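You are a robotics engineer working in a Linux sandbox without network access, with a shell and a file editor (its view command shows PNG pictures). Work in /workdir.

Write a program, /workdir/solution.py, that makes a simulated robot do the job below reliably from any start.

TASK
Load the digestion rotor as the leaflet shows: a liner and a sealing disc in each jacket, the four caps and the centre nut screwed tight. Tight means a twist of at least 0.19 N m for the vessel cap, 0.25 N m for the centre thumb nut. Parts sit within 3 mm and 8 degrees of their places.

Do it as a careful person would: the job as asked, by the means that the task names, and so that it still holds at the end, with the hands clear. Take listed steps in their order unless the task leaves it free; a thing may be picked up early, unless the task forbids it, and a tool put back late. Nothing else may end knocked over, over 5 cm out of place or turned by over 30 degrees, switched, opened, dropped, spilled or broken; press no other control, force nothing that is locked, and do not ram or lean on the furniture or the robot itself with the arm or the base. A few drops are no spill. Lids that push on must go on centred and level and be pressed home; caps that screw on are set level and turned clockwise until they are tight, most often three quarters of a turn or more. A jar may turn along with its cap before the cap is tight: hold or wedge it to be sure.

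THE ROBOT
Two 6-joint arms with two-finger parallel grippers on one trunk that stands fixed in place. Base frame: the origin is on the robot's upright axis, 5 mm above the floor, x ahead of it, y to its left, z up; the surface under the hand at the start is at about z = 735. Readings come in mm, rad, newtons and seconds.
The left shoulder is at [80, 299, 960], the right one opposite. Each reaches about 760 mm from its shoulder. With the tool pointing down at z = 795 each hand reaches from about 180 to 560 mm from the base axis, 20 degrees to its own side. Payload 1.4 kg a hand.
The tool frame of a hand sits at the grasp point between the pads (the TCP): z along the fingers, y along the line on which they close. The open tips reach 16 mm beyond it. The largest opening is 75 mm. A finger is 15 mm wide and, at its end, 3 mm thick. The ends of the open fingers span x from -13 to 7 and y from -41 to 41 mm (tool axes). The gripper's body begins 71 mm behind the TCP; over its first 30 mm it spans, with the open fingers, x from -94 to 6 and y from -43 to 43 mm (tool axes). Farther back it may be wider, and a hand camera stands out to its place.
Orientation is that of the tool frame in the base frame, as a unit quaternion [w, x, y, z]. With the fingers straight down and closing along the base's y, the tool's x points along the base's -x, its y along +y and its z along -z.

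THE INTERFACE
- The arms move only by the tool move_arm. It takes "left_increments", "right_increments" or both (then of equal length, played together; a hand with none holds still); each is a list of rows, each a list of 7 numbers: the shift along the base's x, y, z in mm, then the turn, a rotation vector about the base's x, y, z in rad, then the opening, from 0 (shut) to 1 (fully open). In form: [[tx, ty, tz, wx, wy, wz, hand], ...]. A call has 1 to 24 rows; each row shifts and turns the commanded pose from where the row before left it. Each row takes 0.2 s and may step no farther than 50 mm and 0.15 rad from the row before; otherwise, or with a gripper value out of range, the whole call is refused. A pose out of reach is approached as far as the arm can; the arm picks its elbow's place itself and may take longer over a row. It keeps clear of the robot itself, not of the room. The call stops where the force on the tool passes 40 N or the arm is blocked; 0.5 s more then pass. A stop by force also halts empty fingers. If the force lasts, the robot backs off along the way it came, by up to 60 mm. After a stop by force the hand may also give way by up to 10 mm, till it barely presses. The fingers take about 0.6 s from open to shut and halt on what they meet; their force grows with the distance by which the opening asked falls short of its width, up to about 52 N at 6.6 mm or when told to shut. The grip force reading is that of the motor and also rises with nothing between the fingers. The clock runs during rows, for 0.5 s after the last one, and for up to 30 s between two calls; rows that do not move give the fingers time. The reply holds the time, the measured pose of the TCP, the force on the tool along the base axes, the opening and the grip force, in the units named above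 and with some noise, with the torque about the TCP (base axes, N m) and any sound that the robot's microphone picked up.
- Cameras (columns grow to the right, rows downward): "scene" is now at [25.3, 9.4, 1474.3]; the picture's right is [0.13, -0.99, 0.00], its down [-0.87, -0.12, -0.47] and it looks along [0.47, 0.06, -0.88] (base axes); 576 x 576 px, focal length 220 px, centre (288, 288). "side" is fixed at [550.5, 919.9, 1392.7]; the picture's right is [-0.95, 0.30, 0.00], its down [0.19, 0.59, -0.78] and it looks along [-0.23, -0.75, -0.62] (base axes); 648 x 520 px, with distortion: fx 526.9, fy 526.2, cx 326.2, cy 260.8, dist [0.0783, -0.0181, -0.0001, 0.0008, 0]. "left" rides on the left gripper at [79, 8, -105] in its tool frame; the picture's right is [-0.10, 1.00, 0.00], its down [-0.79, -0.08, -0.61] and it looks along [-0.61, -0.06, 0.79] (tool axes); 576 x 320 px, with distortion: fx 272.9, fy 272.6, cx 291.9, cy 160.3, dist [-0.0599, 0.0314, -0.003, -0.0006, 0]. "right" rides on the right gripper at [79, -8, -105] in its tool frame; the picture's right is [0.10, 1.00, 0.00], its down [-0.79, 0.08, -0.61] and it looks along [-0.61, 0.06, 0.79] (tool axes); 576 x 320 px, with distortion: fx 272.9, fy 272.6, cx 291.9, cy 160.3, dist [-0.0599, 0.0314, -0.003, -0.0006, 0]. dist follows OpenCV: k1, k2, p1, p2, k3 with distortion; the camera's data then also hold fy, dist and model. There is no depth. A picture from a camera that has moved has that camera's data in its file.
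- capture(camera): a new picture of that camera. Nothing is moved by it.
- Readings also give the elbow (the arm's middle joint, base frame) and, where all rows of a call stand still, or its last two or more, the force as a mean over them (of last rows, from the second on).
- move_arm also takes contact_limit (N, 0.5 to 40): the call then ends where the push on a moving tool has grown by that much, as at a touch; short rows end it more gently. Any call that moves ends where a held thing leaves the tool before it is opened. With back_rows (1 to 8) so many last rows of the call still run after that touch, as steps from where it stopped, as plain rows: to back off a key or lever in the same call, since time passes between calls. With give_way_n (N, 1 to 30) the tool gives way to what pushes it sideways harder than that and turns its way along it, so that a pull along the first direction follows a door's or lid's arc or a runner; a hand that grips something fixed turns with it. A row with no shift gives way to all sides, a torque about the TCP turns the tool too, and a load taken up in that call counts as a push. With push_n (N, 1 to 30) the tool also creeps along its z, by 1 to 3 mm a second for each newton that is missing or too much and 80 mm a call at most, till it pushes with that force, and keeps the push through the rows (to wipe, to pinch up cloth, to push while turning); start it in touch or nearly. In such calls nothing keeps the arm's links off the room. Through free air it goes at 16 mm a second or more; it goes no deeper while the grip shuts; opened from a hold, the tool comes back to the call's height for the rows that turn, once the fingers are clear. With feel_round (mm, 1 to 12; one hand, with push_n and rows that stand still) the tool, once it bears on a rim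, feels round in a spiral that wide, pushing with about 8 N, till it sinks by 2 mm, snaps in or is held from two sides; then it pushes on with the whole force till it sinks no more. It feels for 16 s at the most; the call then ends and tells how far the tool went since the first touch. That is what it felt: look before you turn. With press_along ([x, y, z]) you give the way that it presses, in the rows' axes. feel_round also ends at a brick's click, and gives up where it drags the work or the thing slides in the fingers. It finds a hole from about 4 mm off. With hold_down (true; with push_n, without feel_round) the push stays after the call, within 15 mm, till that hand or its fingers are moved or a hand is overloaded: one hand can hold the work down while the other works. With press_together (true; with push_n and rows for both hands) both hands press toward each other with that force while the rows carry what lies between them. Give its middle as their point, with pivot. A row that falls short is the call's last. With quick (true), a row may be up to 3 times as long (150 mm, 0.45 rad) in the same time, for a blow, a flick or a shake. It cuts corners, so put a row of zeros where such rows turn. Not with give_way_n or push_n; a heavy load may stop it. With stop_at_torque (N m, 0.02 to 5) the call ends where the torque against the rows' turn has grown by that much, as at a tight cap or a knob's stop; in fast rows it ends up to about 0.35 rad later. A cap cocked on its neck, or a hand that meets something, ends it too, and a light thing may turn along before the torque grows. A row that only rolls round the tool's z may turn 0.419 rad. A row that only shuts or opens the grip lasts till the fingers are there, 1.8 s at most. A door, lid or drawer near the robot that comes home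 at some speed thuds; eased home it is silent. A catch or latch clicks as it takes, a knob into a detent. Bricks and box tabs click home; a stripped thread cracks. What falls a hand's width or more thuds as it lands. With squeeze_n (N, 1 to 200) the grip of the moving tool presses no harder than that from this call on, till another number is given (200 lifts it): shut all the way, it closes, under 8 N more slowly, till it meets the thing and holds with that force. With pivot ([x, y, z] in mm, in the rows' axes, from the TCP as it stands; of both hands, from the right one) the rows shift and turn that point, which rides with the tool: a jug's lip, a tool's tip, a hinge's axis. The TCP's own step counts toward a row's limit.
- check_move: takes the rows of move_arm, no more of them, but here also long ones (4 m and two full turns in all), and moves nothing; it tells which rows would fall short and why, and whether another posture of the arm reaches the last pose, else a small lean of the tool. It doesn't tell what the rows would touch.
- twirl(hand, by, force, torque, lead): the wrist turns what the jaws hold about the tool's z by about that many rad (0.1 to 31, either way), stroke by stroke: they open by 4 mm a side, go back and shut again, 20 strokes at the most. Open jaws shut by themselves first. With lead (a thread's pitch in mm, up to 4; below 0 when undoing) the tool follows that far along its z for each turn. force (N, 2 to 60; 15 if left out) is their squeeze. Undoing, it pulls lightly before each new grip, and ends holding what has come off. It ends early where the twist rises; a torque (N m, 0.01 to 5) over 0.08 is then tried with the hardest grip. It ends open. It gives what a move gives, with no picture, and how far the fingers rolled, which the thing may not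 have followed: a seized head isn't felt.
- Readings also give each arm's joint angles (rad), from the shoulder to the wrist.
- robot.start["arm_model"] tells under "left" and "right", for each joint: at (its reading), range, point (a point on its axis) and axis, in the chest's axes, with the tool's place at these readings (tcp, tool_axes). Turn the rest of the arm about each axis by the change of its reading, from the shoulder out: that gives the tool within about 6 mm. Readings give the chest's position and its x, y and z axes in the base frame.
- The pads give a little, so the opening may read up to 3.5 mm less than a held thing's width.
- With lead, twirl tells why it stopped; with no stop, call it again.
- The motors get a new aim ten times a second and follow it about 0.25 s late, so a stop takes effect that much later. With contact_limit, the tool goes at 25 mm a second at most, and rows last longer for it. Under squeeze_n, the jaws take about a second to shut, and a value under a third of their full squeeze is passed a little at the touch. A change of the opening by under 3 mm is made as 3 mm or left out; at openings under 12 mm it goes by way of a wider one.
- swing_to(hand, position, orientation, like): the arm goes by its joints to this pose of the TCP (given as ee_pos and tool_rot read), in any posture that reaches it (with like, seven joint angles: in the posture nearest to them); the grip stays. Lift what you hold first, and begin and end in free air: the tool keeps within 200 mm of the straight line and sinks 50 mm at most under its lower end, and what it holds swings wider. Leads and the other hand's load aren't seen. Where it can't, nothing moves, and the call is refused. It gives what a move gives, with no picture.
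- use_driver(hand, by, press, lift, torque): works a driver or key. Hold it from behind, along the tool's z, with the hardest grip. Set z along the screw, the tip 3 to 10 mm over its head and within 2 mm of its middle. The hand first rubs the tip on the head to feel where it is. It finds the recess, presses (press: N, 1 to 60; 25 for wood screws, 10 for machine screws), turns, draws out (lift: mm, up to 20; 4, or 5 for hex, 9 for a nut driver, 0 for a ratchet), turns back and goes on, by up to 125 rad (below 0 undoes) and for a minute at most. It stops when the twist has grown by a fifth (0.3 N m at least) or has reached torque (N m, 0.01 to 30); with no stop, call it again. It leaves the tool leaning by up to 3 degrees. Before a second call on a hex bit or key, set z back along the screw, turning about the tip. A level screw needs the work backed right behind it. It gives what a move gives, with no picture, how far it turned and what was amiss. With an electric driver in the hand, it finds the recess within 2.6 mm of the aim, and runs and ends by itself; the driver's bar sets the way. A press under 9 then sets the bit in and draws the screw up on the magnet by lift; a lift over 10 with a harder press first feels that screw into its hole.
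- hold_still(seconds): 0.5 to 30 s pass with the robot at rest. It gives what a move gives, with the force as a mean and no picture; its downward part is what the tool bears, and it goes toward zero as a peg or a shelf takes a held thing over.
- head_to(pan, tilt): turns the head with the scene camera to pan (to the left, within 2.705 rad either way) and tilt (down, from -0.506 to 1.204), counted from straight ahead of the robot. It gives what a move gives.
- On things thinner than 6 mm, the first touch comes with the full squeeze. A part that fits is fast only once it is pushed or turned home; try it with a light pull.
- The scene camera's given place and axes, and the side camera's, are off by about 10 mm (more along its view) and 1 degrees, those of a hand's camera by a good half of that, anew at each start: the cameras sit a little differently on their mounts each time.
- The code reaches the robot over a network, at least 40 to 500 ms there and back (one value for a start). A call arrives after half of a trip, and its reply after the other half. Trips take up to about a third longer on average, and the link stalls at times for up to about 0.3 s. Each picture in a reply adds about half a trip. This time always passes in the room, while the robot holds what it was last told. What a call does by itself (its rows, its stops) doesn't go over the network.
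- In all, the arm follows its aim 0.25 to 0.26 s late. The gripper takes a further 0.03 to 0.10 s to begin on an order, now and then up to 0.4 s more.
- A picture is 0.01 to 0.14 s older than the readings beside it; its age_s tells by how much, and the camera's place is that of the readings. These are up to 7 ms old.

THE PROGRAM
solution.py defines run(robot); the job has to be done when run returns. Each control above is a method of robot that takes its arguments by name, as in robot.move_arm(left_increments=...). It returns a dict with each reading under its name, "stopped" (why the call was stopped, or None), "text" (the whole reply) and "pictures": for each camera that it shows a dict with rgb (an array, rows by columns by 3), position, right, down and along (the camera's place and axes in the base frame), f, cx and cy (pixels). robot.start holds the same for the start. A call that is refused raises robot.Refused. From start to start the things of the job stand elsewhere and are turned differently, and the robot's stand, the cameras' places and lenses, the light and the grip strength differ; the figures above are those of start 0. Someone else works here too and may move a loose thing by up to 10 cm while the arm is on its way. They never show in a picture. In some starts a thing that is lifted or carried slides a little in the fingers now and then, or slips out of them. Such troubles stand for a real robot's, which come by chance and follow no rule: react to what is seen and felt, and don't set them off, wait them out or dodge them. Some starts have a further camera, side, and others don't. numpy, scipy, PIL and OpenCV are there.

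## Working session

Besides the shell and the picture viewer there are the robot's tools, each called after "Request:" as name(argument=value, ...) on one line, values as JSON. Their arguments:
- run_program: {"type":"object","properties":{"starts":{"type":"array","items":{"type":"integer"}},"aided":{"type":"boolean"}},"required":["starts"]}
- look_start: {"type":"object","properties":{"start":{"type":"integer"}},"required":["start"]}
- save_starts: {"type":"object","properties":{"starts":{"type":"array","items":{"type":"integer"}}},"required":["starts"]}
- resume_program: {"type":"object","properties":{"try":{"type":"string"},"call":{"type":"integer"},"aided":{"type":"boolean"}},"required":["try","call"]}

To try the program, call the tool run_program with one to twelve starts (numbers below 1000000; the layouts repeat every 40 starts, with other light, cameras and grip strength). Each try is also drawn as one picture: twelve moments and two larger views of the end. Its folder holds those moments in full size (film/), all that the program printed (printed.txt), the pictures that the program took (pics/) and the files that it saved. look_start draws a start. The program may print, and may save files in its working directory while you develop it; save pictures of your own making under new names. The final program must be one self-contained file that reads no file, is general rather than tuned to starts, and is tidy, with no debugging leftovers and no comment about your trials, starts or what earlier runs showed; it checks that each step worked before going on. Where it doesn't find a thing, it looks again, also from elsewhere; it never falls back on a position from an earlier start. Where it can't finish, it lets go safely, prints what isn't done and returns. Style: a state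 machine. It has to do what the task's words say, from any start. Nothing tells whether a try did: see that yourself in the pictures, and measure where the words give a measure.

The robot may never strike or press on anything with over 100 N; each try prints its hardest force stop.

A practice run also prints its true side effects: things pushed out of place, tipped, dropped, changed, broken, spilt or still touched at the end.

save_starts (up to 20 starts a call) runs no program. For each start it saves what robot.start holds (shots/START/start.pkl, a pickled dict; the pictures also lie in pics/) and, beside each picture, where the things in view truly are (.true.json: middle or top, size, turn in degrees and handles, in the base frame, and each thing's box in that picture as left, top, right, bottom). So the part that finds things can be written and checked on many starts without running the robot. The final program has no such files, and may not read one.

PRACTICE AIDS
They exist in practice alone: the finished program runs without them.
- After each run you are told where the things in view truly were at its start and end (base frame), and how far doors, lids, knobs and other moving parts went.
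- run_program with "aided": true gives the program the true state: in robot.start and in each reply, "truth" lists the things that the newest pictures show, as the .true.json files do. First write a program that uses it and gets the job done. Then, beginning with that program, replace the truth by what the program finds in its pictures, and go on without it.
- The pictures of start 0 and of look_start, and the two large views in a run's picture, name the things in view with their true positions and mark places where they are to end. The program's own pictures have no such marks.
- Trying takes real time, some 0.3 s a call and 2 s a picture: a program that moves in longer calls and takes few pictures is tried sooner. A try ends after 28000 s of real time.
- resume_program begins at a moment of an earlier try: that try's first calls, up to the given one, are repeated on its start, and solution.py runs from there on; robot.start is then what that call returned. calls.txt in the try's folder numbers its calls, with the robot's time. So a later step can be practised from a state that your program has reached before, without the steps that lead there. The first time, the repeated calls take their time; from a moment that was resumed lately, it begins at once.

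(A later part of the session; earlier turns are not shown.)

```bash
cd /workdir && cat src/50_world.py
```

```text
# ---------------------------------------------------------------- finding and tracking things

def read_angles(side, reply):
    """Joint readings, sharpened with the finer reading of the TCP's place."""
    joints, sign = reply[side + '_joint angles'], 1 if side == 'left' else -1
    q = np.array([-sign * joints[0], joints[1], joints[3], joints[4], sign * (joints[5] - PI / 2), sign * joints[6]])
    shifts = jacobian(q)[:3]
    error = reply[side + '_ee_pos'] - ARM_BASE[side] - forward(q)[0]
    return q + shifts.T @ np.linalg.solve(shifts @ shifts.T + EYE * 170.0 ** 2, error)


def workspace(step):
    """Points of the bench, in its frame, on which a part may stand."""
    spots = grid(np.arange(110, 860, step), np.arange(-860, 900, step), [0])
    return spots[np.hypot(spots[:, 0] - ARM_BASE['left'][0], abs(spots[:, 1]) - ARM_BASE['left'][1]) < 810]


def window(middle, reach, step):
    steps = np.arange(-(reach // step), reach // step + 1) * step
    return middle + grid(steps, steps, [0])


def resting_poses(kind, tumbled):
    """Ways in which a part can rest: its foot as seen from the spot under its middle, and its axes."""
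    poses = [(np.zeros(3), EYE)]
    if tumbled and kind is not SHIELD:
        poses.append((up(kind.height), rx(PI)))
        for angle in np.arange(24) * PI / 12:
            poses.append((rz(angle) @ [-kind.height / 2, 0, (kind.radius + kind.body.radius) / 2], rz(angle) @ ry(PI / 2)))
    return poses


Fit = namedtuple('Fit', 'support count means cov')


class World:
    """Where everything is, as far as the pictures have shown."""
    SOCKET_RIMS = np.vstack([np.vstack([circle(20.6, 32, 6), circle(23.8, 32, 6) @ rz(PI / 6)]) + socket
                             for socket in SOCKETS])

    def __init__(self, start):
        self.belief = belief = Belief()
        self.bench = Frame(belief, None, up(738), EYE, [0, 0, 10, 0, 0, 0])
        self.head = Frame(belief, None, np.zeros(3), EYE, np.zeros(6))
        self.tools = {side: Tool(belief, side, read_angles(side, start)) for side in SIDES}
        self.cameras = {'scene': Frame(belief, self.head, np.zeros(3), EYE, [10, 10, 16, .02, .02, .02])}
        for side, tool in self.tools.items():
            (p, R), (eye, axes) = forward(tool.q), picture_pose(start['pictures'][side])
            self.cameras[side] = Frame(belief, tool, (eye - ARM_BASE[side] - p) @ R, R.T @ axes, [7, 6, 8, .012, .012, .012])
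        self.rotor = Thing(belief, ROTOR)
        self.parts = []
        self.mounts_known = set()
        self.clutter = None
        self.bench_edges = None
        self.spots = workspace(2.7)     # where a part may be
        self.dismissed = []             # kinds and places that looked like a part only from the head
        self.given_up = []              # kinds and places of what could not be taken

    def located(self):
        return [thing for thing in [self.rotor] + self.parts if thing.parent]

    def loose(self, kind):
        return [part for part in self.parts if part.parent is self.bench and part.kind is kind]

    def missing(self):
        """The kinds of which not all parts are located."""
        return [kind for kind in (SHIELD, JACKET, CAP, DISC, LINER, NUT)
                if sum(part.kind is kind for part in self.located()) < kind.count]

    def spare(self, kind):
        """A part of this kind that is not located."""
        for part in self.parts:
            if part.kind is kind and not part.parent:
                return part
        self.parts.append(Thing(self.belief, kind))
        return self.parts[-1]

    def view(self, name, picture):
        if name == 'scene':
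            self.head.p, self.head.R = picture_pose(picture)
        return View(picture, self.cameras[name], list(self.tools.values()), self.bench.p[2])

    def observe(self, name, picture):
        """Confirm and sharpen the places of the things in a picture, and forget those that are gone."""
        view, rotor, tool = self.view(name, picture), self.rotor, self.tools.get(name)
        if tool and tool.gap > 30 and all(part.parent is not tool for part in self.parts):
            self.fit_fingers(view)
        if rotor.parent is None or self.in_view(view, rotor) and self.confirm(view, rotor) is False:
            self.find_rotor(view)
        if tool and rotor.seen_in is view and not rotor.flats_known and all(part.parent is not rotor for part in self.parts):
            self.find_socket_flats(view)
        for part in sorted(self.parts, key=lambda part: norm(part.centre() - view.eye)):
            if part.parent in (self.bench, rotor, view.camera.parent) and self.in_view(view, part):
                there = self.confirm(view, part)
                if part.parent is self.bench and (there is False and self.gone(view, part) or self.doubled(part)):
                    part.parent = None
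        return view

    def find_bench(self, view):
        """Find the bench top's four edges. Where the robot hides it, it may go on a little."""
        xs, ys, middle = np.arange(60, 1100, 4), np.arange(-960, 961, 4), self.rotor.p if self.rotor.parent else [520, 0, 0]
        cells = grid(xs, ys, [0]).reshape(len(xs), len(ys), 3)
        pixels = view.project(cells + self.bench.p)
        colours = view.sample(cv2.GaussianBlur(view.rgb, (0, 0), 1.2), pixels) + 6
        light, blueness = np.log(colours[..., 1]), np.log(colours[..., 2] / colours[..., 0])
        visible = ndimage.binary_erosion(view.sample(view.hidden, pixels, 1.0) < 0.5, iterations=4)
        plain = (abs(light - 4.75) < 0.35) & (abs(blueness - 0.2) < 0.1) & (ndimage.morphological_gradient(light, 5) < 0.13)
        plain = ndimage.binary_opening(plain, iterations=3)[visible]

        def plain_shares(angle):
            """The share of plain bench top in each strip, for strips across and along a direction."""
            strips = np.clip(np.rint((cells[visible] - middle) @ rz(angle) / 4).astype(int) + 250, 0, 500).T
            bands = abs(strips[1] - 250) < 110, abs(strips[0] - 265) < 60
            return np.array([(np.bincount(strip[band], plain[band], 501) + 2) / (np.bincount(strip[band], None, 501) + 4)
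                             for strip, band in zip(strips, bands)])

        angle = max(np.arange(-25, 26) * PI / 180, key=lambda angle: np.square(np.diff(plain_shares(angle))).sum())
        bare = plain_shares(angle) < [[0.2], [0.07]]
        bare[0, 210:291], bare[1, 125:376], bare[:, [0, -1]] = False, False, True
        self.bench_edges = middle, rz(angle), -4 * bare[:, 250::-1].argmax(1) - 6, 4 * bare[:, 250:].argmax(1) + 6
        hidden = view.sample(view.hidden, view.project(self.spots + self.bench.p), 1.0) > 0.5
        self.spots = self.spots[self.from_edge(self.spots) > np.where(hidden, -100, -10)]

    def from_edge(self, points):
        middle, axes, low, high = self.bench_edges
        local = ((points - middle) @ axes)[:, :2]
        return np.minimum(local - low, high - local).min(1)

    def plainly_shown(self, view, points):
        """Whether the view would show a part at each of these points."""
        pixels = view.project(points[:, None] + circle(15, 0, 6))
        return (view.sample(view.mask_of(self.located(), 1), pixels, 1.0) < 0.5).all(1) & self.near_enough(view, points)

    def near_enough(self, view, points):
        return (view.mm_per_pixel(points) < 1.7) | (view.camera.parent is self.head)

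    def in_view(self, view, thing):
        offset = thing.centre() - view.eye
        return (view.camera.parent is self.head or norm(offset) < 480) and offset @ view.axes[:, 2] > 0.45 * norm(offset)

    def gone(self, view, part):
        """Whether the view shows much of a part's place, and nothing of its colour there."""
        body, (p, R) = part.kind.body, part.pose()
        points = np.vstack([circle(0.7 * body.radius, z, 8) for z in np.linspace(body.bottom, body.top, 5)]) @ R.T + p
        nearer = [thing for thing in self.located()
                  if thing is not part and norm(thing.centre() - view.eye) < norm(part.centre() - view.eye)]
        filled, visible = view.shows(body.colour, points, view.mask_of(nearer, 2))
        return visible > 0.5 and filled < 0.2

    def doubled(self, part):
        return any(other is not part and other.kind is part.kind and norm(other.centre() - part.centre()) < part.kind.radius
                   for other in self.located())

    def doubt(self, view, thing):
        """Uncertainty in mm of a thing's place across the line of sight."""
        relative, centre = thing.motions() - view.camera.motions(), thing.centre()
        shift = relative[:3] + np.cross(relative[3:].T, centre).T
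        across = np.cross(shift.T, unit(centre - view.eye)).T
        return math.sqrt(np.trace(across @ self.belief.cov @ across.T))

    def fit(self, view, frame, shift=None, reaches=(6, 4, 2.5, 2)):
        """Fit a thing or the fingers to a view, beginning with a shift. Leaves the belief as it was."""
        belief = self.belief
        prior, change, cov, outline = belief.means(), np.zeros(len(belief.cov)), belief.cov, None
        if shift is not None:
            middle, (p, R) = up((frame.kind.body.bottom + frame.kind.body.top) / 2), frame.pose()
            mark = Outline(view, frame, np.array([middle, middle]), None, None, None)
            mark.found, mark.normals, mark.trust = view.project(p + R @ middle + shift), np.eye(2), np.ones(2)
            for _ in range(2):
                change, _ = mark.correct(prior, change, math.inf)
        for count, reach in enumerate(reaches):
            if count % 2 == 0:
                outline = Outline.of_fingers(view, frame) if isinstance(frame, Tool) else \
                    Outline.of_thing(view, frame, self.located())
            if len(outline.points) < 16:
                break
            outline.search(reach)
            for tolerance in (reach, 0.55 * reach):
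                change, cov = outline.correct(prior, change, tolerance)
        fitted = Fit(outline.support() if len(outline.points) >= 16 else 0.0, len(outline.points), belief.means(), cov)
        self.adopt(view, prior, belief.cov)
        return fitted

    def adopt(self, view, means, cov):
        self.belief.cov = cov
        self.belief.set_means(means, np.zeros(len(cov)))
        view.eye, view.axes = view.camera.pose()

    def accept(self, view, thing, fitted):
        self.adopt(view, fitted.means, fitted.cov)
        thing.support, thing.seen_in = fitted.support, view
        close = view.camera.parent is not self.head and fitted.count > 30
        thing.certain |= fitted.support > (0.68 if close else 0.9) + (0 if thing.upright() else 0.1)

    def fit_fingers(self, view):
        """Learn how the camera sits on its hand from where it shows the fingers."""
        camera, tool = view.camera, view.camera.parent
        if tool.side not in self.mounts_known:
            outline = Outline.of_fingers(view, tool)
            placed, _, normals = Outline.trace(view, tool, outline.points, outline.tangents)
            dark = ramp(view.rgb.max(2), 105, 65)
            for step, margin in ((2.5, 7), (0.7, 3)):
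                shifts = step * grid(*[np.arange(-8, 9)] * 3)
                pixels = view.project(placed - (shifts @ tool.pose()[1].T)[:, None])
                inward = margin * normals * outline.darker[:, None]
                scores = (view.sample(dark, pixels + inward) - view.sample(dark, pixels - inward)).mean(1)
                camera.p = camera.p + shifts[np.argmax(scores - (norm(shifts) / 200) ** 2)]
                view.eye, view.axes = camera.pose()
        fitted = self.fit(view, tool, reaches=(3, 2) if tool.side in self.mounts_known else (8, 6, 4, 3, 2))
        if fitted.support > 0.6:
            self.adopt(view, fitted.means, fitted.cov)
            self.mounts_known.add(tool.side)
        view.mask_robot()

    def rotor_scores(self, view, spots, yaws):
        """How much it looks as if the rotor, with what it carries, stood on each spot at each yaw."""
        spots = (spots + self.bench.p)[:, None]
        plate, visible = view.shows(WHITE, spots + circle(82, 16, 24), view.hidden)
        plate = plate - view.shows(WHITE, spots + circle(100, 10, 24), view.hidden)[0]
        marks = [(NAVY, self.SOCKET_RIMS)]
        for kind in (JACKET, CAP):
            cores = [part.p + circle(10, z, 4) for part in self.parts if part.parent is self.rotor and part.kind is kind
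                     for z in (0.4 * kind.height, 0.8 * kind.height)]
            marks += [(kind.body.colour, np.vstack(cores))] if cores else []
        scores = [plate + np.mean([view.shows(colour, spots + points @ rz(yaw).T, view.hidden)[0]
                                   for colour, points in marks], 0) for yaw in yaws]
        return np.array(scores).T / 2 * ramp(visible, 0.1, 0.4)[:, None]

    def best_rotor_pose(self, view, spots, yaws):
        scores = self.rotor_scores(view, spots, yaws)
        spot, yaw = np.unravel_index(scores.argmax(), scores.shape)
        return scores.max(), spots[spot], yaws[yaw]

    def rough_shift(self, view, thing, outline):
        """Where a thing seems to be if its place is too unsure for its edges to be found at once."""
        doubt, scale = self.doubt(view, thing), view.mm_per_pixel(thing.centre())
        if thing.parent is not self.bench or doubt < 1.5 * scale:
            return None
        step = max(1.5 * scale, doubt / 7)
        shifts = window(np.zeros(3), min(3.5 * doubt + 4, 80), step)
        if thing is self.rotor and doubt > 5:
            scores = self.rotor_scores(view, thing.p + shifts, [bearing(thing.R[:, 0])])[:, 0]
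        else:
            scores = outline.scan(shifts, step / scale)
        return shifts[np.argmax(scores - 0.01 * (norm(shifts) / doubt) ** 2)]

    def confirm(self, view, thing):
        """Look for a thing at or near its place. True if it is there, False if not, None if the place is hidden."""
        outline = Outline.of_thing(view, thing, self.located())
        if len(outline.points) < 20:
            return None
        if thing.parent is view.camera.parent:
            drift, pivot = np.array([.5, .06, .5, .003, .012, .003]), GRIP_POINT
        else:
            drift, pivot = np.array([.3, .3, 0, 0, 0, .004]) * (thing.parent is self.bench), None
        cov, fits = self.belief.cov, []
        for scale in (1, 20):
            self.belief.cov = cov.copy()
            thing.loosen(scale * drift, pivot)
            fits.append(self.fit(view, thing, self.rough_shift(view, thing, outline),
                                 (6, 4, 2.5, 2) if scale == 1 else (12, 9, 6, 4, 2.5, 2)))
            if fits[0].support > 0.75 or not drift.any():
                break
        self.belief.cov = cov
        best = fits[-1] if fits[-1].support > max(0.6, fits[0].support + 0.12) else fits[0]
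        if best.support > 0.5:
            self.accept(view, thing, best)
        return best.support > 0.5

    def try_poses(self, view, thing, parent, poses, sigma, needed, pivot=None):
        """Fit a thing from each of several poses and keep the best, if its outline has the needed support."""
        belief = self.belief
        former, means, cov, fits = thing.parent, belief.means(), belief.cov, []
        for p, R in poses:
            belief.cov = cov.copy()
            thing.put(parent, p, R, sigma, pivot)
            fits.append(self.fit(view, thing, reaches=(9, 6, 4, 3, 2.5, 2)[2 * (view.camera.parent is self.head):]))
        best = max(fits, key=lambda fitted: fitted.support * min(1, fitted.count / 22))
        if best.support * min(1, best.count / 22) < needed:
            thing.parent = former
            self.adopt(view, means, cov)
            return False
        self.accept(view, thing, best)
        return True

    def find_rotor(self, view):
        rotor = self.rotor
        yaw = bearing(rotor.R[:, 0]) if rotor.parent else 0.0
        spots = window(rotor.p, 150, 7) if rotor.parent else workspace(8)
        spots = spots[np.argsort(-self.rotor_scores(view, spots, [yaw])[:, 0])[:40]]
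        _, spot, yaw = self.best_rotor_pose(view, spots, yaw + np.arange(-18, 18) * PI / 36)
        score, spot, yaw = self.best_rotor_pose(view, window(spot, 8, 2), yaw + np.arange(-3, 4) * PI / 120)
        if rotor.parent:
            turned = wrap(yaw - bearing(rotor.R[:, 0]), PI / 2)
            nearest = bearing(rotor.R[:, 0]) + turned
            trials = [([nearest], 0.58), ([nearest - PI / 2 * np.sign(turned)], 0.75)]
        else:
            trials = [([yaw, yaw + PI / 2], 0.5)]
        for yaws, needed in trials if score > 0.25 else []:
            if self.try_poses(view, rotor, self.bench, [(spot, rz(yaw)) for yaw in yaws], [30, 30, 0, 0, 0, .2], needed):
                break

    def find_socket_flats(self, view):
        """The sockets' places repeat with each quarter turn of the rotor, their flats do not."""
        rotor, scores = self.rotor, []
        for _ in range(2):
            rotor.R = rotor.R @ rz(PI / 2)
            outline = Outline.of_thing(view, rotor, self.located())
            rims = (outline.colours == NAVY).any(1)
            outline.search(3)
            scores.append(np.sum((outline.trust * np.exp(-0.5 * (outline.misses() / 0.7) ** 2))[rims]) / (rims.sum() + 30))
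        if scores[0] > scores[1]:
            rotor.R = rotor.R @ rz(PI / 2)
        rotor.flats_known = abs(scores[0] - scores[1]) > 0.12

    def find_missing(self, view):
        for tumbled in (False, True) if view else ():
            for kind in self.missing():
                while kind in self.missing() and self.find_part(view, kind, tumbled):
                    pass

    def find_part(self, view, kind, tumbled):
        """Search the view for one more part of a kind."""
        from_head, mask = view.camera.parent is self.head, view.mask_of(self.located(), 1)
        middles = self.spots + self.bench.p + up(15 if tumbled else (kind.body.bottom + kind.body.top) / 2)
        near = self.near_enough(view, middles)
        probes = middles[near, None] + circle(0.5 * kind.body.radius, 0, 3)
        spots = self.spots[near][view.shows(kind.body.colour, probes, mask)[0] > 0.3]
        taken = [(other.centre(), other.kind.radius + kind.radius - 8) for other in self.located() if other.parent is self.bench]
        taken += [(place, 20) for other, place in self.given_up + self.dismissed * from_head if other is kind]
        for place, radius in taken:
            spots = spots[norm(spots[:, :2] - place[:2]) > radius]
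        spots, poses = spots[::len(spots) // 6000 + 1], resting_poses(kind, tumbled)
        scores = np.array([view.match(kind, self.bench.p + spots + foot, R[:, 2], mask) for foot, R in poses]).T
        for _ in range(8):
            if not scores.size or scores.max() < 0.25:
                break
            here = np.flatnonzero(norm(spots - spots[scores.max(1).argmax()]) < kind.radius + 15)
            local = scores[here]
            ranked = [0] + [k for k in np.argsort(-local.max(0))[:5] if k and local[:, k].max() > local.max() - 0.15]
            guesses = [(spots[here[local[:, k].argmax()]] + poses[k][0], poses[k][1]) for k in ranked]
            part = self.spare(kind)
            part.flats_known = part.certain = False
            needed = 0.68 + 0.3 * max(0.0, 0.6 - local.max())
            if self.try_poses(view, part, self.bench, guesses, [20, 20, .2, .003, .003, .3], needed) and not self.doubled(part):
                return True
            scores[here], part.parent = 0, None
        return False

    def find_ends(self, view, part):
        """Turn a loose part end for end if a close view bears out more of its outline so. True if it is turned."""
        belief, fits = self.belief, []
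        cov = belief.cov
        for _ in range(2):
            part.p, part.R, belief.cov = part.p + part.R[:, 2] * part.kind.height, part.R @ rx(PI), cov.copy()
            part.loosen([3, 3, 0, 0, 0, .05], part.centre() - self.bench.p)
            fits.append(self.fit(view, part))
        belief.cov = cov
        turned, kept = (fitted.count * (fitted.support - 0.5) for fitted in fits)
        if turned > kept + 2:
            self.accept(view, part, fits[0])
        return turned > kept + 2

    def find_held(self, view, part):
        """Find a part that has slid or swung in the fingers."""
        down = -part.parent.pose()[1][2]
        poses = [(GRIP_POINT + ry(swing) @ (part.p - GRIP_POINT) + slide * down, ry(swing) @ part.R)
                 for swing in np.arange(-4, 5) * 0.2 for slide in (0, 8)]
        return self.try_poses(view, part, part.parent, poses, [6, .4, 6, .02, .15, .02], 0.6, GRIP_POINT)

    def find_seated(self, view, part, base, foot, R):
        """Find a part in its seat or caught above it."""
        heights = np.arange(0, part.kind.entry - part.kind.seat + 8, 5)
        return self.try_poses(view, part, base, [(foot + up(height), R) for height in heights], [.7, .7, 4, .06, .06, .05], 0.55)

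    def find_flats(self, view, jacket):
        """Find how a jacket's six-sided foot is turned about its axis, if the view shows its lower edge."""
        R, scores, angles = jacket.R, [], np.arange(30) * PI / 90
        for angle in angles:
            jacket.R = R @ rz(angle)
            outline = Outline.of_thing(view, jacket, self.located())
            if np.sum(outline.points[:, 2] < 1) < 8:
                break
            outline.search(2)
            scores.append(np.mean((outline.trust * np.exp(-0.5 * (outline.misses() / 0.7) ** 2))[outline.points[:, 2] < 19]))
        jacket.R = R
        if len(scores) == len(angles) and max(scores) > 0.3:
            jacket.R = R @ rz(angles[np.argmax(ndimage.gaussian_filter1d(scores, 1.5, mode='wrap'))])
            jacket.flats_known = True
```

```bash
cd /workdir && cat src/60_plan.py src/70_arm.py
```

```text
# ---------------------------------------------------------------- keeping clear

class Clutter:
    """Whatever else stands on the bench, as far as a view from the head shows it."""
    STEP, CORNER, SHAPE = 8.0, np.array([60.0, -960.0, 0.0]), (120, 240, 44)

    def __init__(self, world, view):
        self.bench = world.bench
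        smooth = cv2.GaussianBlur(view.rgb, (0, 0), 1.0) + 6
        light, warmth = smooth[..., 1], np.log(smooth[..., 0] / smooth[..., 2])
        known = view.mask_of(world.located(), 10)
        other = ((light < 78) | (light > 172) | (abs(warmth + 0.19) > 0.17)) & (known < 0.5)
        floor = (light > 150) & (warmth < 0.04)
        heights = np.arange(self.SHAPE[2]) * self.STEP
        cells = self.CORNER + self.bench.p + self.STEP * grid(*map(np.arange, self.SHAPE[:2]), [0])
        standing = np.flatnonzero(view.sample(other.astype(np.float32), view.project(cells)) > 0.5)
        pixels = view.project(cells[standing, None] + heights[:, None] * up(1))
        filled = np.where(heights < 100, view.sample(other.astype(np.float32), pixels, 1.0),
                          view.sample((other & ~floor).astype(np.float32), pixels, 1.0)) > 0.5
        solid = np.zeros((len(cells), len(heights)), bool)
        solid[standing] = (np.cumsum(~filled, 1) <= heights / 60) & filled
        solid = ndimage.binary_opening(solid.reshape(self.SHAPE), np.ones((2, 2, 1)))
        self.field = self.STEP * (ndimage.distance_transform_edt(~solid) - ndimage.distance_transform_edt(solid))

    def distances(self, points):
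        cells = np.clip(np.rint((points - self.bench.p - self.CORNER) / self.STEP), 0, np.array(self.SHAPE) - 1)
        return self.field[tuple(cells.astype(int).T)]


class Obstacles:
    """The things as upright columns, with the bench, the robot's chest plate and the clutter."""

    def __init__(self, world, without=(), more=()):
        self.bench_z, self.clutter = world.bench.p[2], world.clutter
        columns = [*BODY_COLUMNS, *more]
        for thing in world.located():
            if thing in without or isinstance(thing.parent, Tool):
                continue
            (p, R), kind = thing.pose(), thing.kind
            if kind in (ROTOR, SHIELD):
                columns += [(*(p + R @ solid.at)[:2], solid.radius, p[2] + solid.top) for solid in kind.solids]
            else:
                shares = (0.5,) if abs(R[2, 2]) > 0.98 else (0.2, 0.5, 0.8)
                columns += [(*(p + R[:, 2] * kind.height * share)[:2], kind.radius, top_of(thing)[2]) for share in shares]
        self.columns = np.array(columns, float)

    def clearance(self, points):
        """Distance from the nearest of the points to the nearest thing, up to 60 mm."""
        low, high = points.min(0), points.max(0)
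        x, y, radius, top = self.columns.T
        near = (np.hypot(x - np.clip(x, low[0], high[0]), y - np.clip(y, low[1], high[1])) < radius + 60) & (top + 60 > low[2])
        if not near.any():
            return 60.0
        points = points[points[:, 2] < top[near].max() + 60]
        beside = np.hypot(points[:, :1] - x[near], points[:, 1:2] - y[near]) - radius[near]
        above = points[:, 2:] - top[near]
        return min(60.0, np.where((beside > 0) & (above > 0), np.hypot(beside, above), np.maximum(beside, above)).min())

    def room(self, points):
        """Distances to the things, the chest plate, the bench and the clutter."""
        return np.array([self.clearance(points), (abs(points) - CHEST_PLATE[1]).max(1).min(),
                         points[:, 2].min() - self.bench_z, self.clutter.distances(points).min() if self.clutter else 60.0])


def carried_points(part):
    """Points on a held part, in the tool frame."""
    rims = [circle(solid.radius, z, 24 if solid.radius > 40 else 10) for solid in part.kind.solids
            for z in np.linspace(solid.bottom, solid.top, 2 + int((solid.top - solid.bottom) / 15))]
    rims += [circle(radius, 0, 16) for radius in np.arange(12, part.kind.radius - 15, 16)]
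    return np.vstack(rims) @ part.R.T + part.p


def between(a, b, shift, turn):
    """Joint angles from a to b, without a, in steps that move the TCP no more than this."""
    poses = [forward(q) for q in np.linspace(a, b, 7)]
    pace = max(max(norm(p1 - p0) / shift, norm(rotv(R1 @ R0.T)) / turn) for (p0, R0), (p1, R1) in zip(poses, poses[1:]))
    count = max(1, math.ceil(max(6 * pace, abs(b - a).max() / (2 * turn))))
    return list(np.linspace(a, b, count + 1)[1:])


def route(tool, goal, shape, obstacles):
    """Corners, in joint angles, of a way to the goal that keeps the hand and its load clear."""
    start, margin = tool.q, np.array([30.0, 30.0, 30.0, 20.0])

    def place(q):
        p, R = tool.pose_at(q)
        return shape @ R.T + p

    def raised(q, height):
        p, R = tool.pose_at(q)
        rise = max(0.0, obstacles.bench_z + height - p[2])
        straight = tool.solve(p + up(rise), R)
        if joint_margin(straight) > 0.05 and abs(straight - q).max() < 0.8:
            return straight
        return q - np.eye(6)[1] * rise / max(300.0, apart(p, ARM_BASE[tool.side]))

    ends = [(place(q), obstacles.room(place(q))) for q in (start, goal)]

    def shortfall(corners, enough):
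        worst = 0.0
        for a, b in zip([start] + corners, corners):
            for q in between(a, b, 14, 0.12):
                points = place(q)
                needed = np.min([margin] + [room - 3 + 0.15 * norm(points[0] - end[0]) for end, room in ends], 0)
                worst = max(worst, ((needed - obstacles.room(points)) * [1, 1, 1, 0.4]).max())
                if worst >= enough:
                    return worst
        return worst

    ways = [[goal]] + [[raised(start, height), raised(goal, height), goal] for height in range(110, 400, 35)]
    chance = np.random.default_rng(0)
    for height in np.tile([180, 240, 300], 8):
        a, b = raised(start, height), raised(goal, height)
        detour = (a + b) / 2 + [0, -0.2, 0.2, 0, 0, 0] + chance.normal(0, 0.2, 6)
        ways.append([a, np.clip(detour, JOINT_LOW + 0.1, JOINT_HIGH - 0.1), b, goal])
    best, least = None, math.inf
    for corners in ways:
        lacking = shortfall(corners, least)
        if lacking < least:
            best, least = corners, lacking
        if least < 3:
            break
    return best


# ---------------------------------------------------------------- choosing grasps

YAW_STEP = PI / 24
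YAWS = np.arange(48) * YAW_STEP
TILTS = np.r_[-0.6, -0.4, -0.2, np.arange(12) * 0.1]
HOVER = 42.0
DRAG_GAP, DRAG_COST = 3.0, 25.0
SIGHT_LINE = np.linspace([79, 0, -105], [12, 0, 5], 10)

# The hand, tilt and yaw to take a part by, and its seat or else a spot on the bench.
# laying: the tool's axes at that spot, if the part cannot be stood upright there.
# dragging: the tool's pose from the part's top, if the part is not lifted but drawn there.
Plan = namedtuple('Plan', 'cost part side tilt yaw seat spot laying dragging', defaults=(None,) * 8)
NO_PLAN = Plan(math.inf)


def cheapest(plans):
    return min(plans, key=lambda plan: plan.cost, default=NO_PLAN)


def pick_gap(kind):
    return kind.width + 20


def release_gap(kind):
    return kind.width + 10


def low_view(kind):
    """The cost of each tilt at which the hand's camera hardly sees the held part's foot and its seat."""
    return lack(0.5 if kind.height > 50 else 0.65, TILTS[:, None], 0.12)


def grip_place(part):
    """The point of a part that is to come between the fingertips."""
    (p, R), kind = part.pose(), part.kind
    return p + R[:, 2] * (kind.grip if R[2, 2] > -0.7 else max(kind.body.bottom + 2, kind.height / 2))


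def lack(value, wanted, scale):
    return (np.maximum(0, wanted - value) / scale) ** 2


def posture_cost(tool, p, R, shape, obstacles, rise):
    """How awkward it is to come straight down by the rise to this pose; infinite if it cannot be done."""
    q = tool.solve(p, R)
    if joint_margin(q) < 0.03:
        return math.inf
    margin = min(joint_margin(q), joint_margin(tool.solve(p + up(rise), R)))
    if margin < 0.03:
        return math.inf
    points = shape @ R.T + p
    things, plate, bench, clutter = obstacles.room(points)
    least = min(things, points[shape[:, 2] < -30, 2].min() - obstacles.bench_z)
    if least < 2.5 or plate < -4 or bench < -1:
        return math.inf
    blind = obstacles.room(SIGHT_LINE @ R.T + p)[:2].min() < 6
    return lack(least, 16, 5) + lack(plate, 16, 5) + min(12, lack(clutter, 16, 8)) + 2 * blind + \
        lack(margin, 0.25, 0.12) + lack(q[2], 1.0, 0.35) + 0.5 * q[4] ** 4 + 0.15 * q[5] ** 2 + 10 * tool.trouble_at(q)


def posture_costs(world, point, gap, obstacles, rise, tilts=TILTS, yaws=YAWS):
    """The cost of having a point between the fingertips, by hand, tilt and yaw."""
    costs, shape = np.full((2, len(tilts), len(yaws)), math.inf), hand_points(gap)
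    for s, t, y in np.ndindex(costs.shape):
        offset = point - ARM_BASE[SIDES[s]]
        if norm(offset[:2]) < 560 + 290 * abs(tilts[t]) and abs(wrap(yaws[y] - bearing(offset))) < 2.6:
            R = tool_axes(yaws[y], tilts[t])
            costs[s, t, y] = posture_cost(world.tools[SIDES[s]], point - R @ GRIP_POINT, R, shape, obstacles, rise)
    return costs


def best_pair(taking, putting, turn=None):
    """Cheapest hand, tilt and yaw to take a part by; turn is what it must be turned by, up to sixths of a turn."""
    if turn is None:
        later = putting.min(2, keepdims=True)
    else:
        first, sixth = math.floor(turn / YAW_STEP), len(YAWS) // 6
        putting = np.maximum(putting, np.roll(putting, -1, 2))
        later = np.min([np.roll(putting, -first - sixth * k, 2) for k in range(6)], 0)
    total = taking + later + 4 * (TILTS[:, None] - 0.4) ** 2
    s, t, y = np.unravel_index(total.argmin(), total.shape)
    return total.min(), SIDES[s], TILTS[t], YAWS[y]


def free_spots(world, part, count):
    """A few places of the bench, well apart and best first, where the part may be set down."""
    spots = grid(np.arange(250, 620, 15), np.arange(-480, 481, 15), [world.bench.p[2]])
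    spots = spots[world.from_edge(spots) > 55 + part.kind.radius]
    x, y, radius, _ = Obstacles(world, [part]).columns.T
    space = np.minimum((np.hypot(spots[:, :1] - x, spots[:, 1:2] - y) - radius).min(1), world.clutter.distances(spots))
    space = space - part.kind.radius
    merit = np.where(space > 25, np.minimum(space, 70) - 0.1 * np.hypot(spots[:, 0] - 350, spots[:, 1]), -math.inf)
    chosen = []
    while len(chosen) < count and merit.max() > -math.inf:
        chosen.append(spots[merit.argmax()])
        merit[norm(spots - chosen[-1]) < 90] = -math.inf
    return chosen


def bench_costs(world, part, point, tilts=TILTS, yaws=YAWS):
    return posture_costs(world, point, pick_gap(part.kind), Obstacles(world, [part]), HOVER, tilts, yaws)


def plan_relay(world, part, taking, putting):
    """How to set a part down where it can be taken again for one of its seats."""
    plans = []
    for spot in free_spots(world, part, 5):
        relay = bench_costs(world, part, spot + up(part.kind.grip))
        cost, side, tilt, yaw = best_pair(taking, relay)
        onward = min(best_pair(relay, put)[0] for put in putting)
        plans.append(Plan(cost + onward + 4, part, side, tilt, yaw, spot=spot))
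    return cheapest(plans)


def plan_righting(world, part):
    """How to set a fallen part down a quarter turn nearer to upright, or else so that this can be done next."""
    kind, axis, quarter = part.kind, part.pose()[1][:, 2], 16
    tilts, yaws, lying = np.arange(-11, 14) * PI / 2 / quarter, YAWS[::2], axis[2] > -0.7
    first_yaws = bearing(axis) + np.array([0, PI]) if lying else yaws
    taking = bench_costs(world, part, grip_place(part), tilts, first_yaws)
    plans = []
    for spot in free_spots(world, part, 5):
        flat = bench_costs(world, part, spot + up(kind.radius), tilts, yaws)
        standing = bench_costs(world, part, spot + up(kind.grip), tilts, yaws).min(2)
        standing = np.pad(standing, ((0, 0), (quarter, quarter)), constant_values=math.inf)
        raised = standing[:, 2 * quarter:], standing[:, :-2 * quarter]
        onward = [(flat + costs[..., None]).min((0, 1)) for costs in raised]
        onward = [np.minimum(onward[way], np.roll(onward[1 - way], len(yaws) // 2)) for way in (0, 1)]
        for s, t, y in np.argwhere(taking < math.inf):
            plan = Plan(taking[s, t, y], part, SIDES[s], tilts[t], first_yaws[y], None, spot)
            if lying:
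                plans.append(plan._replace(cost=plan.cost + raised[y][s, t]))
            for end, way in [(t, y)] if lying else [(t + quarter, 0), (t - quarter, 1)]:
                if 0 <= end < len(tilts):
                    costs = flat[s, end] + onward[way]
                    plans.append(plan._replace(cost=plan.cost + costs.min() + 4, laying=tool_axes(yaws[costs.argmin()], tilts[end])))
    return cheapest(plans)


def top_of(part):
    axis, kind = part.pose()[1][:, 2], part.kind
    return part.centre() + up(abs(axis[2]) * kind.height / 2 + norm(axis[:2]) * kind.radius)


def plan_dragging(world, part):
    """How to draw a part that the fingers cannot get round to a better spot, with the shut fingertips on its top."""
    obstacles, shape, top = Obstacles(world, [part]), hand_points(DRAG_GAP), top_of(part)
    fingers, best = shape[shape[:, 2] > -30], NO_PLAN

    def awkwardness(spot, side):
        track = np.linspace(top, spot, 4)[1:] * [1, 1, 0] + world.bench.p
        space = min(*obstacles.room(track)[[0, 1, 3]], world.from_edge(track)[-1]) - part.kind.radius
        return apart(spot, ARM_BASE[side] + [300, 0, 0]) + lack(space, 25, 3)

    for side, tool in world.tools.items():
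        spots = sorted(((awkwardness(spot, side), spot) for spot in top + circle(60, 0, 16)), key=lambda pair: pair[0])[:3]
        for skew, tilt, roll in grid((-0.5, -0.2, 0, 0.2, 0.5), np.arange(-14, 28) * 0.05, np.arange(-12, 13) * 0.16):
            R = tool_axes(bearing(top - ARM_BASE[side]) + skew, tilt) @ rz(roll)
            heights = fingers @ R[2]
            tip = fingers[heights < heights.min() + 2].mean(0)
            if tip[2] < 10 or posture_cost(tool, top - R @ tip, R, shape, obstacles, 25) >= best.cost:
                continue
            for effort, spot in spots:
                for share in (0.5, 0.25, 0):    # a part drawn by its far side does not tip over
                    offset = unit(top - spot) * share * part.kind.solids[-1].radius - R @ tip
                    first, last = (posture_cost(tool, point + offset, R, shape, obstacles, 25) for point in (top, spot))
                    cost = first + 0.3 * last + abs(tilt) + 30 * (0.5 - share) + 0.1 * (effort - spots[0][0])
                    if cost < best.cost:
                        best = Plan(cost, part, side, tilt, tool_yaw(R), spot=spot, dragging=(offset, R))
    return best._replace(cost=best.cost + DRAG_COST)


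def longest_run(flags):
    """First index and length of the longest run of true flags round a circle."""
    best, length = (0, 0), 0
    for index, flag in enumerate(np.tile(flags, 2)):
        length = length + 1 if flag else 0
        if length > best[1]:
            best = (index - length + 1, length)
    return best


def best_stroke(costs, side):
    """The hand, the tilt and the range of yaws with which to turn something about the vertical."""
    choices = []
    for limit in (7, 15, 40):
        for s, t in np.ndindex(costs.shape[:2]):
            first, count = longest_run(costs[s, t] < limit)
            if count > 2:
                cost = 60 / (count - 1) + 0.4 * np.roll(costs[s, t], -first)[:count].mean() + 0.5 * (SIDES[s] != side) + limit
                choices.append((cost, SIDES[s], TILTS[t], first * YAW_STEP, (first + count - 1) * YAW_STEP))
    if not choices:
        raise Stopped('there is no room to turn the hand')
    return min(choices)[1:]


def viewing_angles(world, sides, target, skew):
    """A hand and its joint angles to look at a point, past the fingertips, from a safe distance."""
    obstacles, sight, shape = Obstacles(world), np.array([-0.36, 0.0, 0.93]), hand_points(FULL_GAP)
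    choices = grid(range(len(sides)), np.arange(-4, 5) * 0.4, np.arange(-5, 4) * 0.2 + 0.1, (270, 320, 380))
    costs = abs(choices - [0, skew, 0.3, 270]) @ [0.7, 1, 1.5, 0.006]
    for index, turn, tilt, distance in choices[np.argsort(costs)]:
        side = sides[int(index)]
        R = tool_axes(bearing(target - ARM_BASE[side]) + turn, tilt)
        p = target - R @ (distance * sight + world.cameras[side].p)
        q, line = world.tools[side].solve(p, R), target - np.linspace(110, distance, 8)[:, None] * (R @ sight)
        if joint_margin(q) > 0.08 and world.tools[side].trouble_at(q) < 0.2 and \
                (obstacles.room(shape @ R.T + p) > [45, 45, 120, 30]).all() and (obstacles.room(line)[:2] > [0, 35]).all():
            return side, q
    return None, None


# ---------------------------------------------------------------- moving

class Stopped(Exception):
    """A move ended early."""


def friction(q):
    """How far each joint comes to rest behind its aim."""
    return ([3.5, 5.5, 4.7, 5.8, 4.6, 3.3] + abs(gravity_load(q)) * [0, .85, .6, .3, .5, 0]) * 1e-3


class Arm:
    """Moves one arm along joint angles, aiming ahead of each joint by what its friction holds back."""
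    BIAS_DOUBT = np.diag(np.square([2, 2, 2, .012, .012, .012]))

    def __init__(self, robot, world, side, arms):
        self.robot, self.world, self.side, self.arms, self.tool = robot, world, side, arms, world.tools[side]
        self.given_mount = world.cameras[side].mean()
        self.rest = np.array([0.9 if side == 'left' else -0.9, -0.1, 1.6, 1.3, 0.0, 0.0])
        self.gap = FULL_GAP
        self.restart(robot.start)

    def restart(self, reply):
        """At the start and after any stop, the robot aims both arms at about where they are."""
        self.aim = self.command = read_angles(self.side, reply)
        self.sent = forward(self.command)
        self.bias, self.bias_doubt = np.r_[up(2), 0, 0, 0], self.BIAS_DOUBT    # a shift and turn added to each pose sent

    def held(self):
        return next((part for part in self.world.parts if part.parent is self.tool), None)

    def empty(self):
        return self.tool.gap < 15

    def read(self, q):
        self.tool.move(q, np.tanh((self.command - q) / 0.002))

    def send(self, commands, gap=None, **options):
        """Aim the motors at joint angles, a row each or more where a step is long; then move the fingers."""
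        pace, commands = 3 if options.get('quick') else 1, list(np.clip(commands, JOINT_LOW, JOINT_HIGH))
        steps = [(q, self.gap) for a, b in zip([self.command] + commands, commands)
                 for q in between(a, b, 40 * pace, 0.125 * pace)]
        steps += [] if gap is None else [(commands[-1], gap)]
        for first in range(0, len(steps), 24):
            rows = []
            for self.command, self.gap in steps[first:first + 24]:
                (p0, R0), (p, R) = self.sent, forward(self.command)
                self.sent = p, R = p + self.bias[:3], R @ rotm(self.bias[3:])
                rows.append([round(float(value), 6) for value in (*(p - p0), *rotv(R @ R0.T), self.gap / FULL_GAP)])
            reply = self.robot.move_arm(**{self.side + '_increments': rows}, **options)
            stopped = reply['stopped'] or 'out of reach' in reply['text'] and 'a row fell short'
            for arm in self.arms.values() if stopped else []:
                arm.restart(reply)
            self.tool.gap = reply[self.side + '_finger_gap']
            self.read(read_angles(self.side, reply))
            twisted = reply[self.side + '_wrist_torque'][2] > options.get('stop_at_torque', math.inf) + 0.08
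            slipped = self.gap == 0 and self.empty()
            if stopped or twisted or slipped:
                self.aim = self.tool.q
                self.tool.barred += [] if options or slipped else [commands[-1]]
                raise Stopped(stopped or ('the twist is high' if twisted else 'there is nothing between the fingers'))

    def follow(self, path, free=True, **options):
        """Go through the joint angles. In free air, learn from where the tool comes to rest."""
        path = np.array(path)
        self.aim = path[-1]
        path = np.where(abs(path - self.tool.q).max(0) < 0.002, self.tool.q, path)
        commands, heading, last = [], np.zeros(6), self.tool.q
        for q in path:
            moved = abs(q - last) > 0.0015
            heading, last = np.where(moved, np.sign(q - last), heading), np.where(moved, q, last)
            commands.append(q + friction(q) * heading)
        speed = abs(np.diff([self.tool.q, *path], axis=0)[-2:]).max()
        self.send(commands, **options)
        if free:
            self.learn_bias(math.hypot(0.0025, 0.06 * speed))

    def learn_bias(self, scatter):
        """Each joint comes to rest within about the scatter; what is left over is the bias."""
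        (p, R), (at, axes), joints = forward(self.aim), forward(self.tool.q), jacobian(self.tool.q)
        if norm(p - at) > 25:
            raise Stopped('the arm is held back')
        joints[3:] = axes.T @ joints[3:]
        gain = self.bias_doubt @ np.linalg.inv(self.bias_doubt + scatter ** 2 * joints @ joints.T + 0.1 * self.BIAS_DOUBT)
        limit = np.array([4, 4, 4, .012, .012, .012])
        self.bias = np.clip(self.bias + np.clip(gain @ np.r_[p - at, rotv(axes.T @ R)], -limit, limit), -3 * limit, 3 * limit)
        self.bias_doubt = self.bias_doubt - gain @ self.bias_doubt + 0.02 * self.BIAS_DOUBT

    def travel(self, goal):
        """Go to joint angles through free air."""
        held = self.held()
        shape = hand_points(max(self.gap, self.tool.gap))[::2]
        shape = np.vstack([shape, carried_points(held)]) if held else shape
        path = [self.tool.q]
        for corner in route(self.tool, goal, shape, Obstacles(self.world)):
            path += between(path[-1], corner, 34, 0.11)
        self.follow(path[1:-1] + [(path[-2] + 3 * goal) / 4, goal])

    def reach(self, p, R):
        goal = self.tool.solve(p, R)
        if joint_margin(goal) <= 0:
            raise Stopped('the pose is out of reach')
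        self.travel(goal)

    def glide(self, *legs, free=True):
        """Go along straight lines; each leg is a place, its axes and the length of a row."""
        path, (p0, R0) = [], self.tool.pose_at(self.aim)
        for p, R, step in legs:
            turn = rotv(R @ R0.T)
            count = max(1, math.ceil(max(norm(p - p0), 150 * norm(turn)) / step))
            path += [self.tool.solve(p0 + (p - p0) * k / count, rotm(turn * k / count) @ R0) for k in range(1, count + 1)]
            p0, R0 = p, R
        path = [q for q in path if joint_margin(q) > 0]
        if path:
            self.follow(self.allow_for_play(path), free)

    def allow_for_play(self, path):
        """The readings at which the joints, coming from where they are, are truly on the path."""
        slack = self.tool.errors[2]
        ahead = np.array(path) - self.tool.q - slack * self.tool.play
        return path - slack * np.where(abs(ahead) > 0.002, np.sign(ahead), self.tool.play)

    def rise(self, height, step=12.0):
        p, R = self.tool.pose()
        self.aim = self.tool.q + self.tool.errors[2] * self.tool.play
        self.glide((p + up(min(height, 10)), R, 5), (p + up(height), R, step))

    def off_by(self, p, R, point):
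        """How far a point of the tool frame is from where this pose would put it; height counts for less."""
        at, axes = self.tool.pose()
        return norm((at + axes @ point - p - R @ point) * [1, 1, 0.7])

    def settle(self, p, R, point, tolerance):
        for allowed in tolerance * np.array([1, 1, 1.4, 1.8]):
            if self.off_by(p, R, point) > allowed:
                self.glide((p, R, 5))

    def grip(self, gap):
        """Move the fingers, with the motors aimed where the joints are."""
        self.send([self.tool.q], gap)

    def park(self):
        if abs(self.tool.q - self.rest).max() > 0.1:
            self.travel(self.rest)

    def look(self):
        picture = self.robot.capture(camera=self.side)['pictures'][self.side]
        eye, axes = picture_pose(picture)
        R = axes @ self.given_mount[1].T
        q = inverse(eye - R @ self.given_mount[0] - ARM_BASE[self.side], R)
        if q is not None and abs(q - self.tool.q).max() < 0.05:
            self.read(q)
        return self.world.observe(self.side, picture)
```

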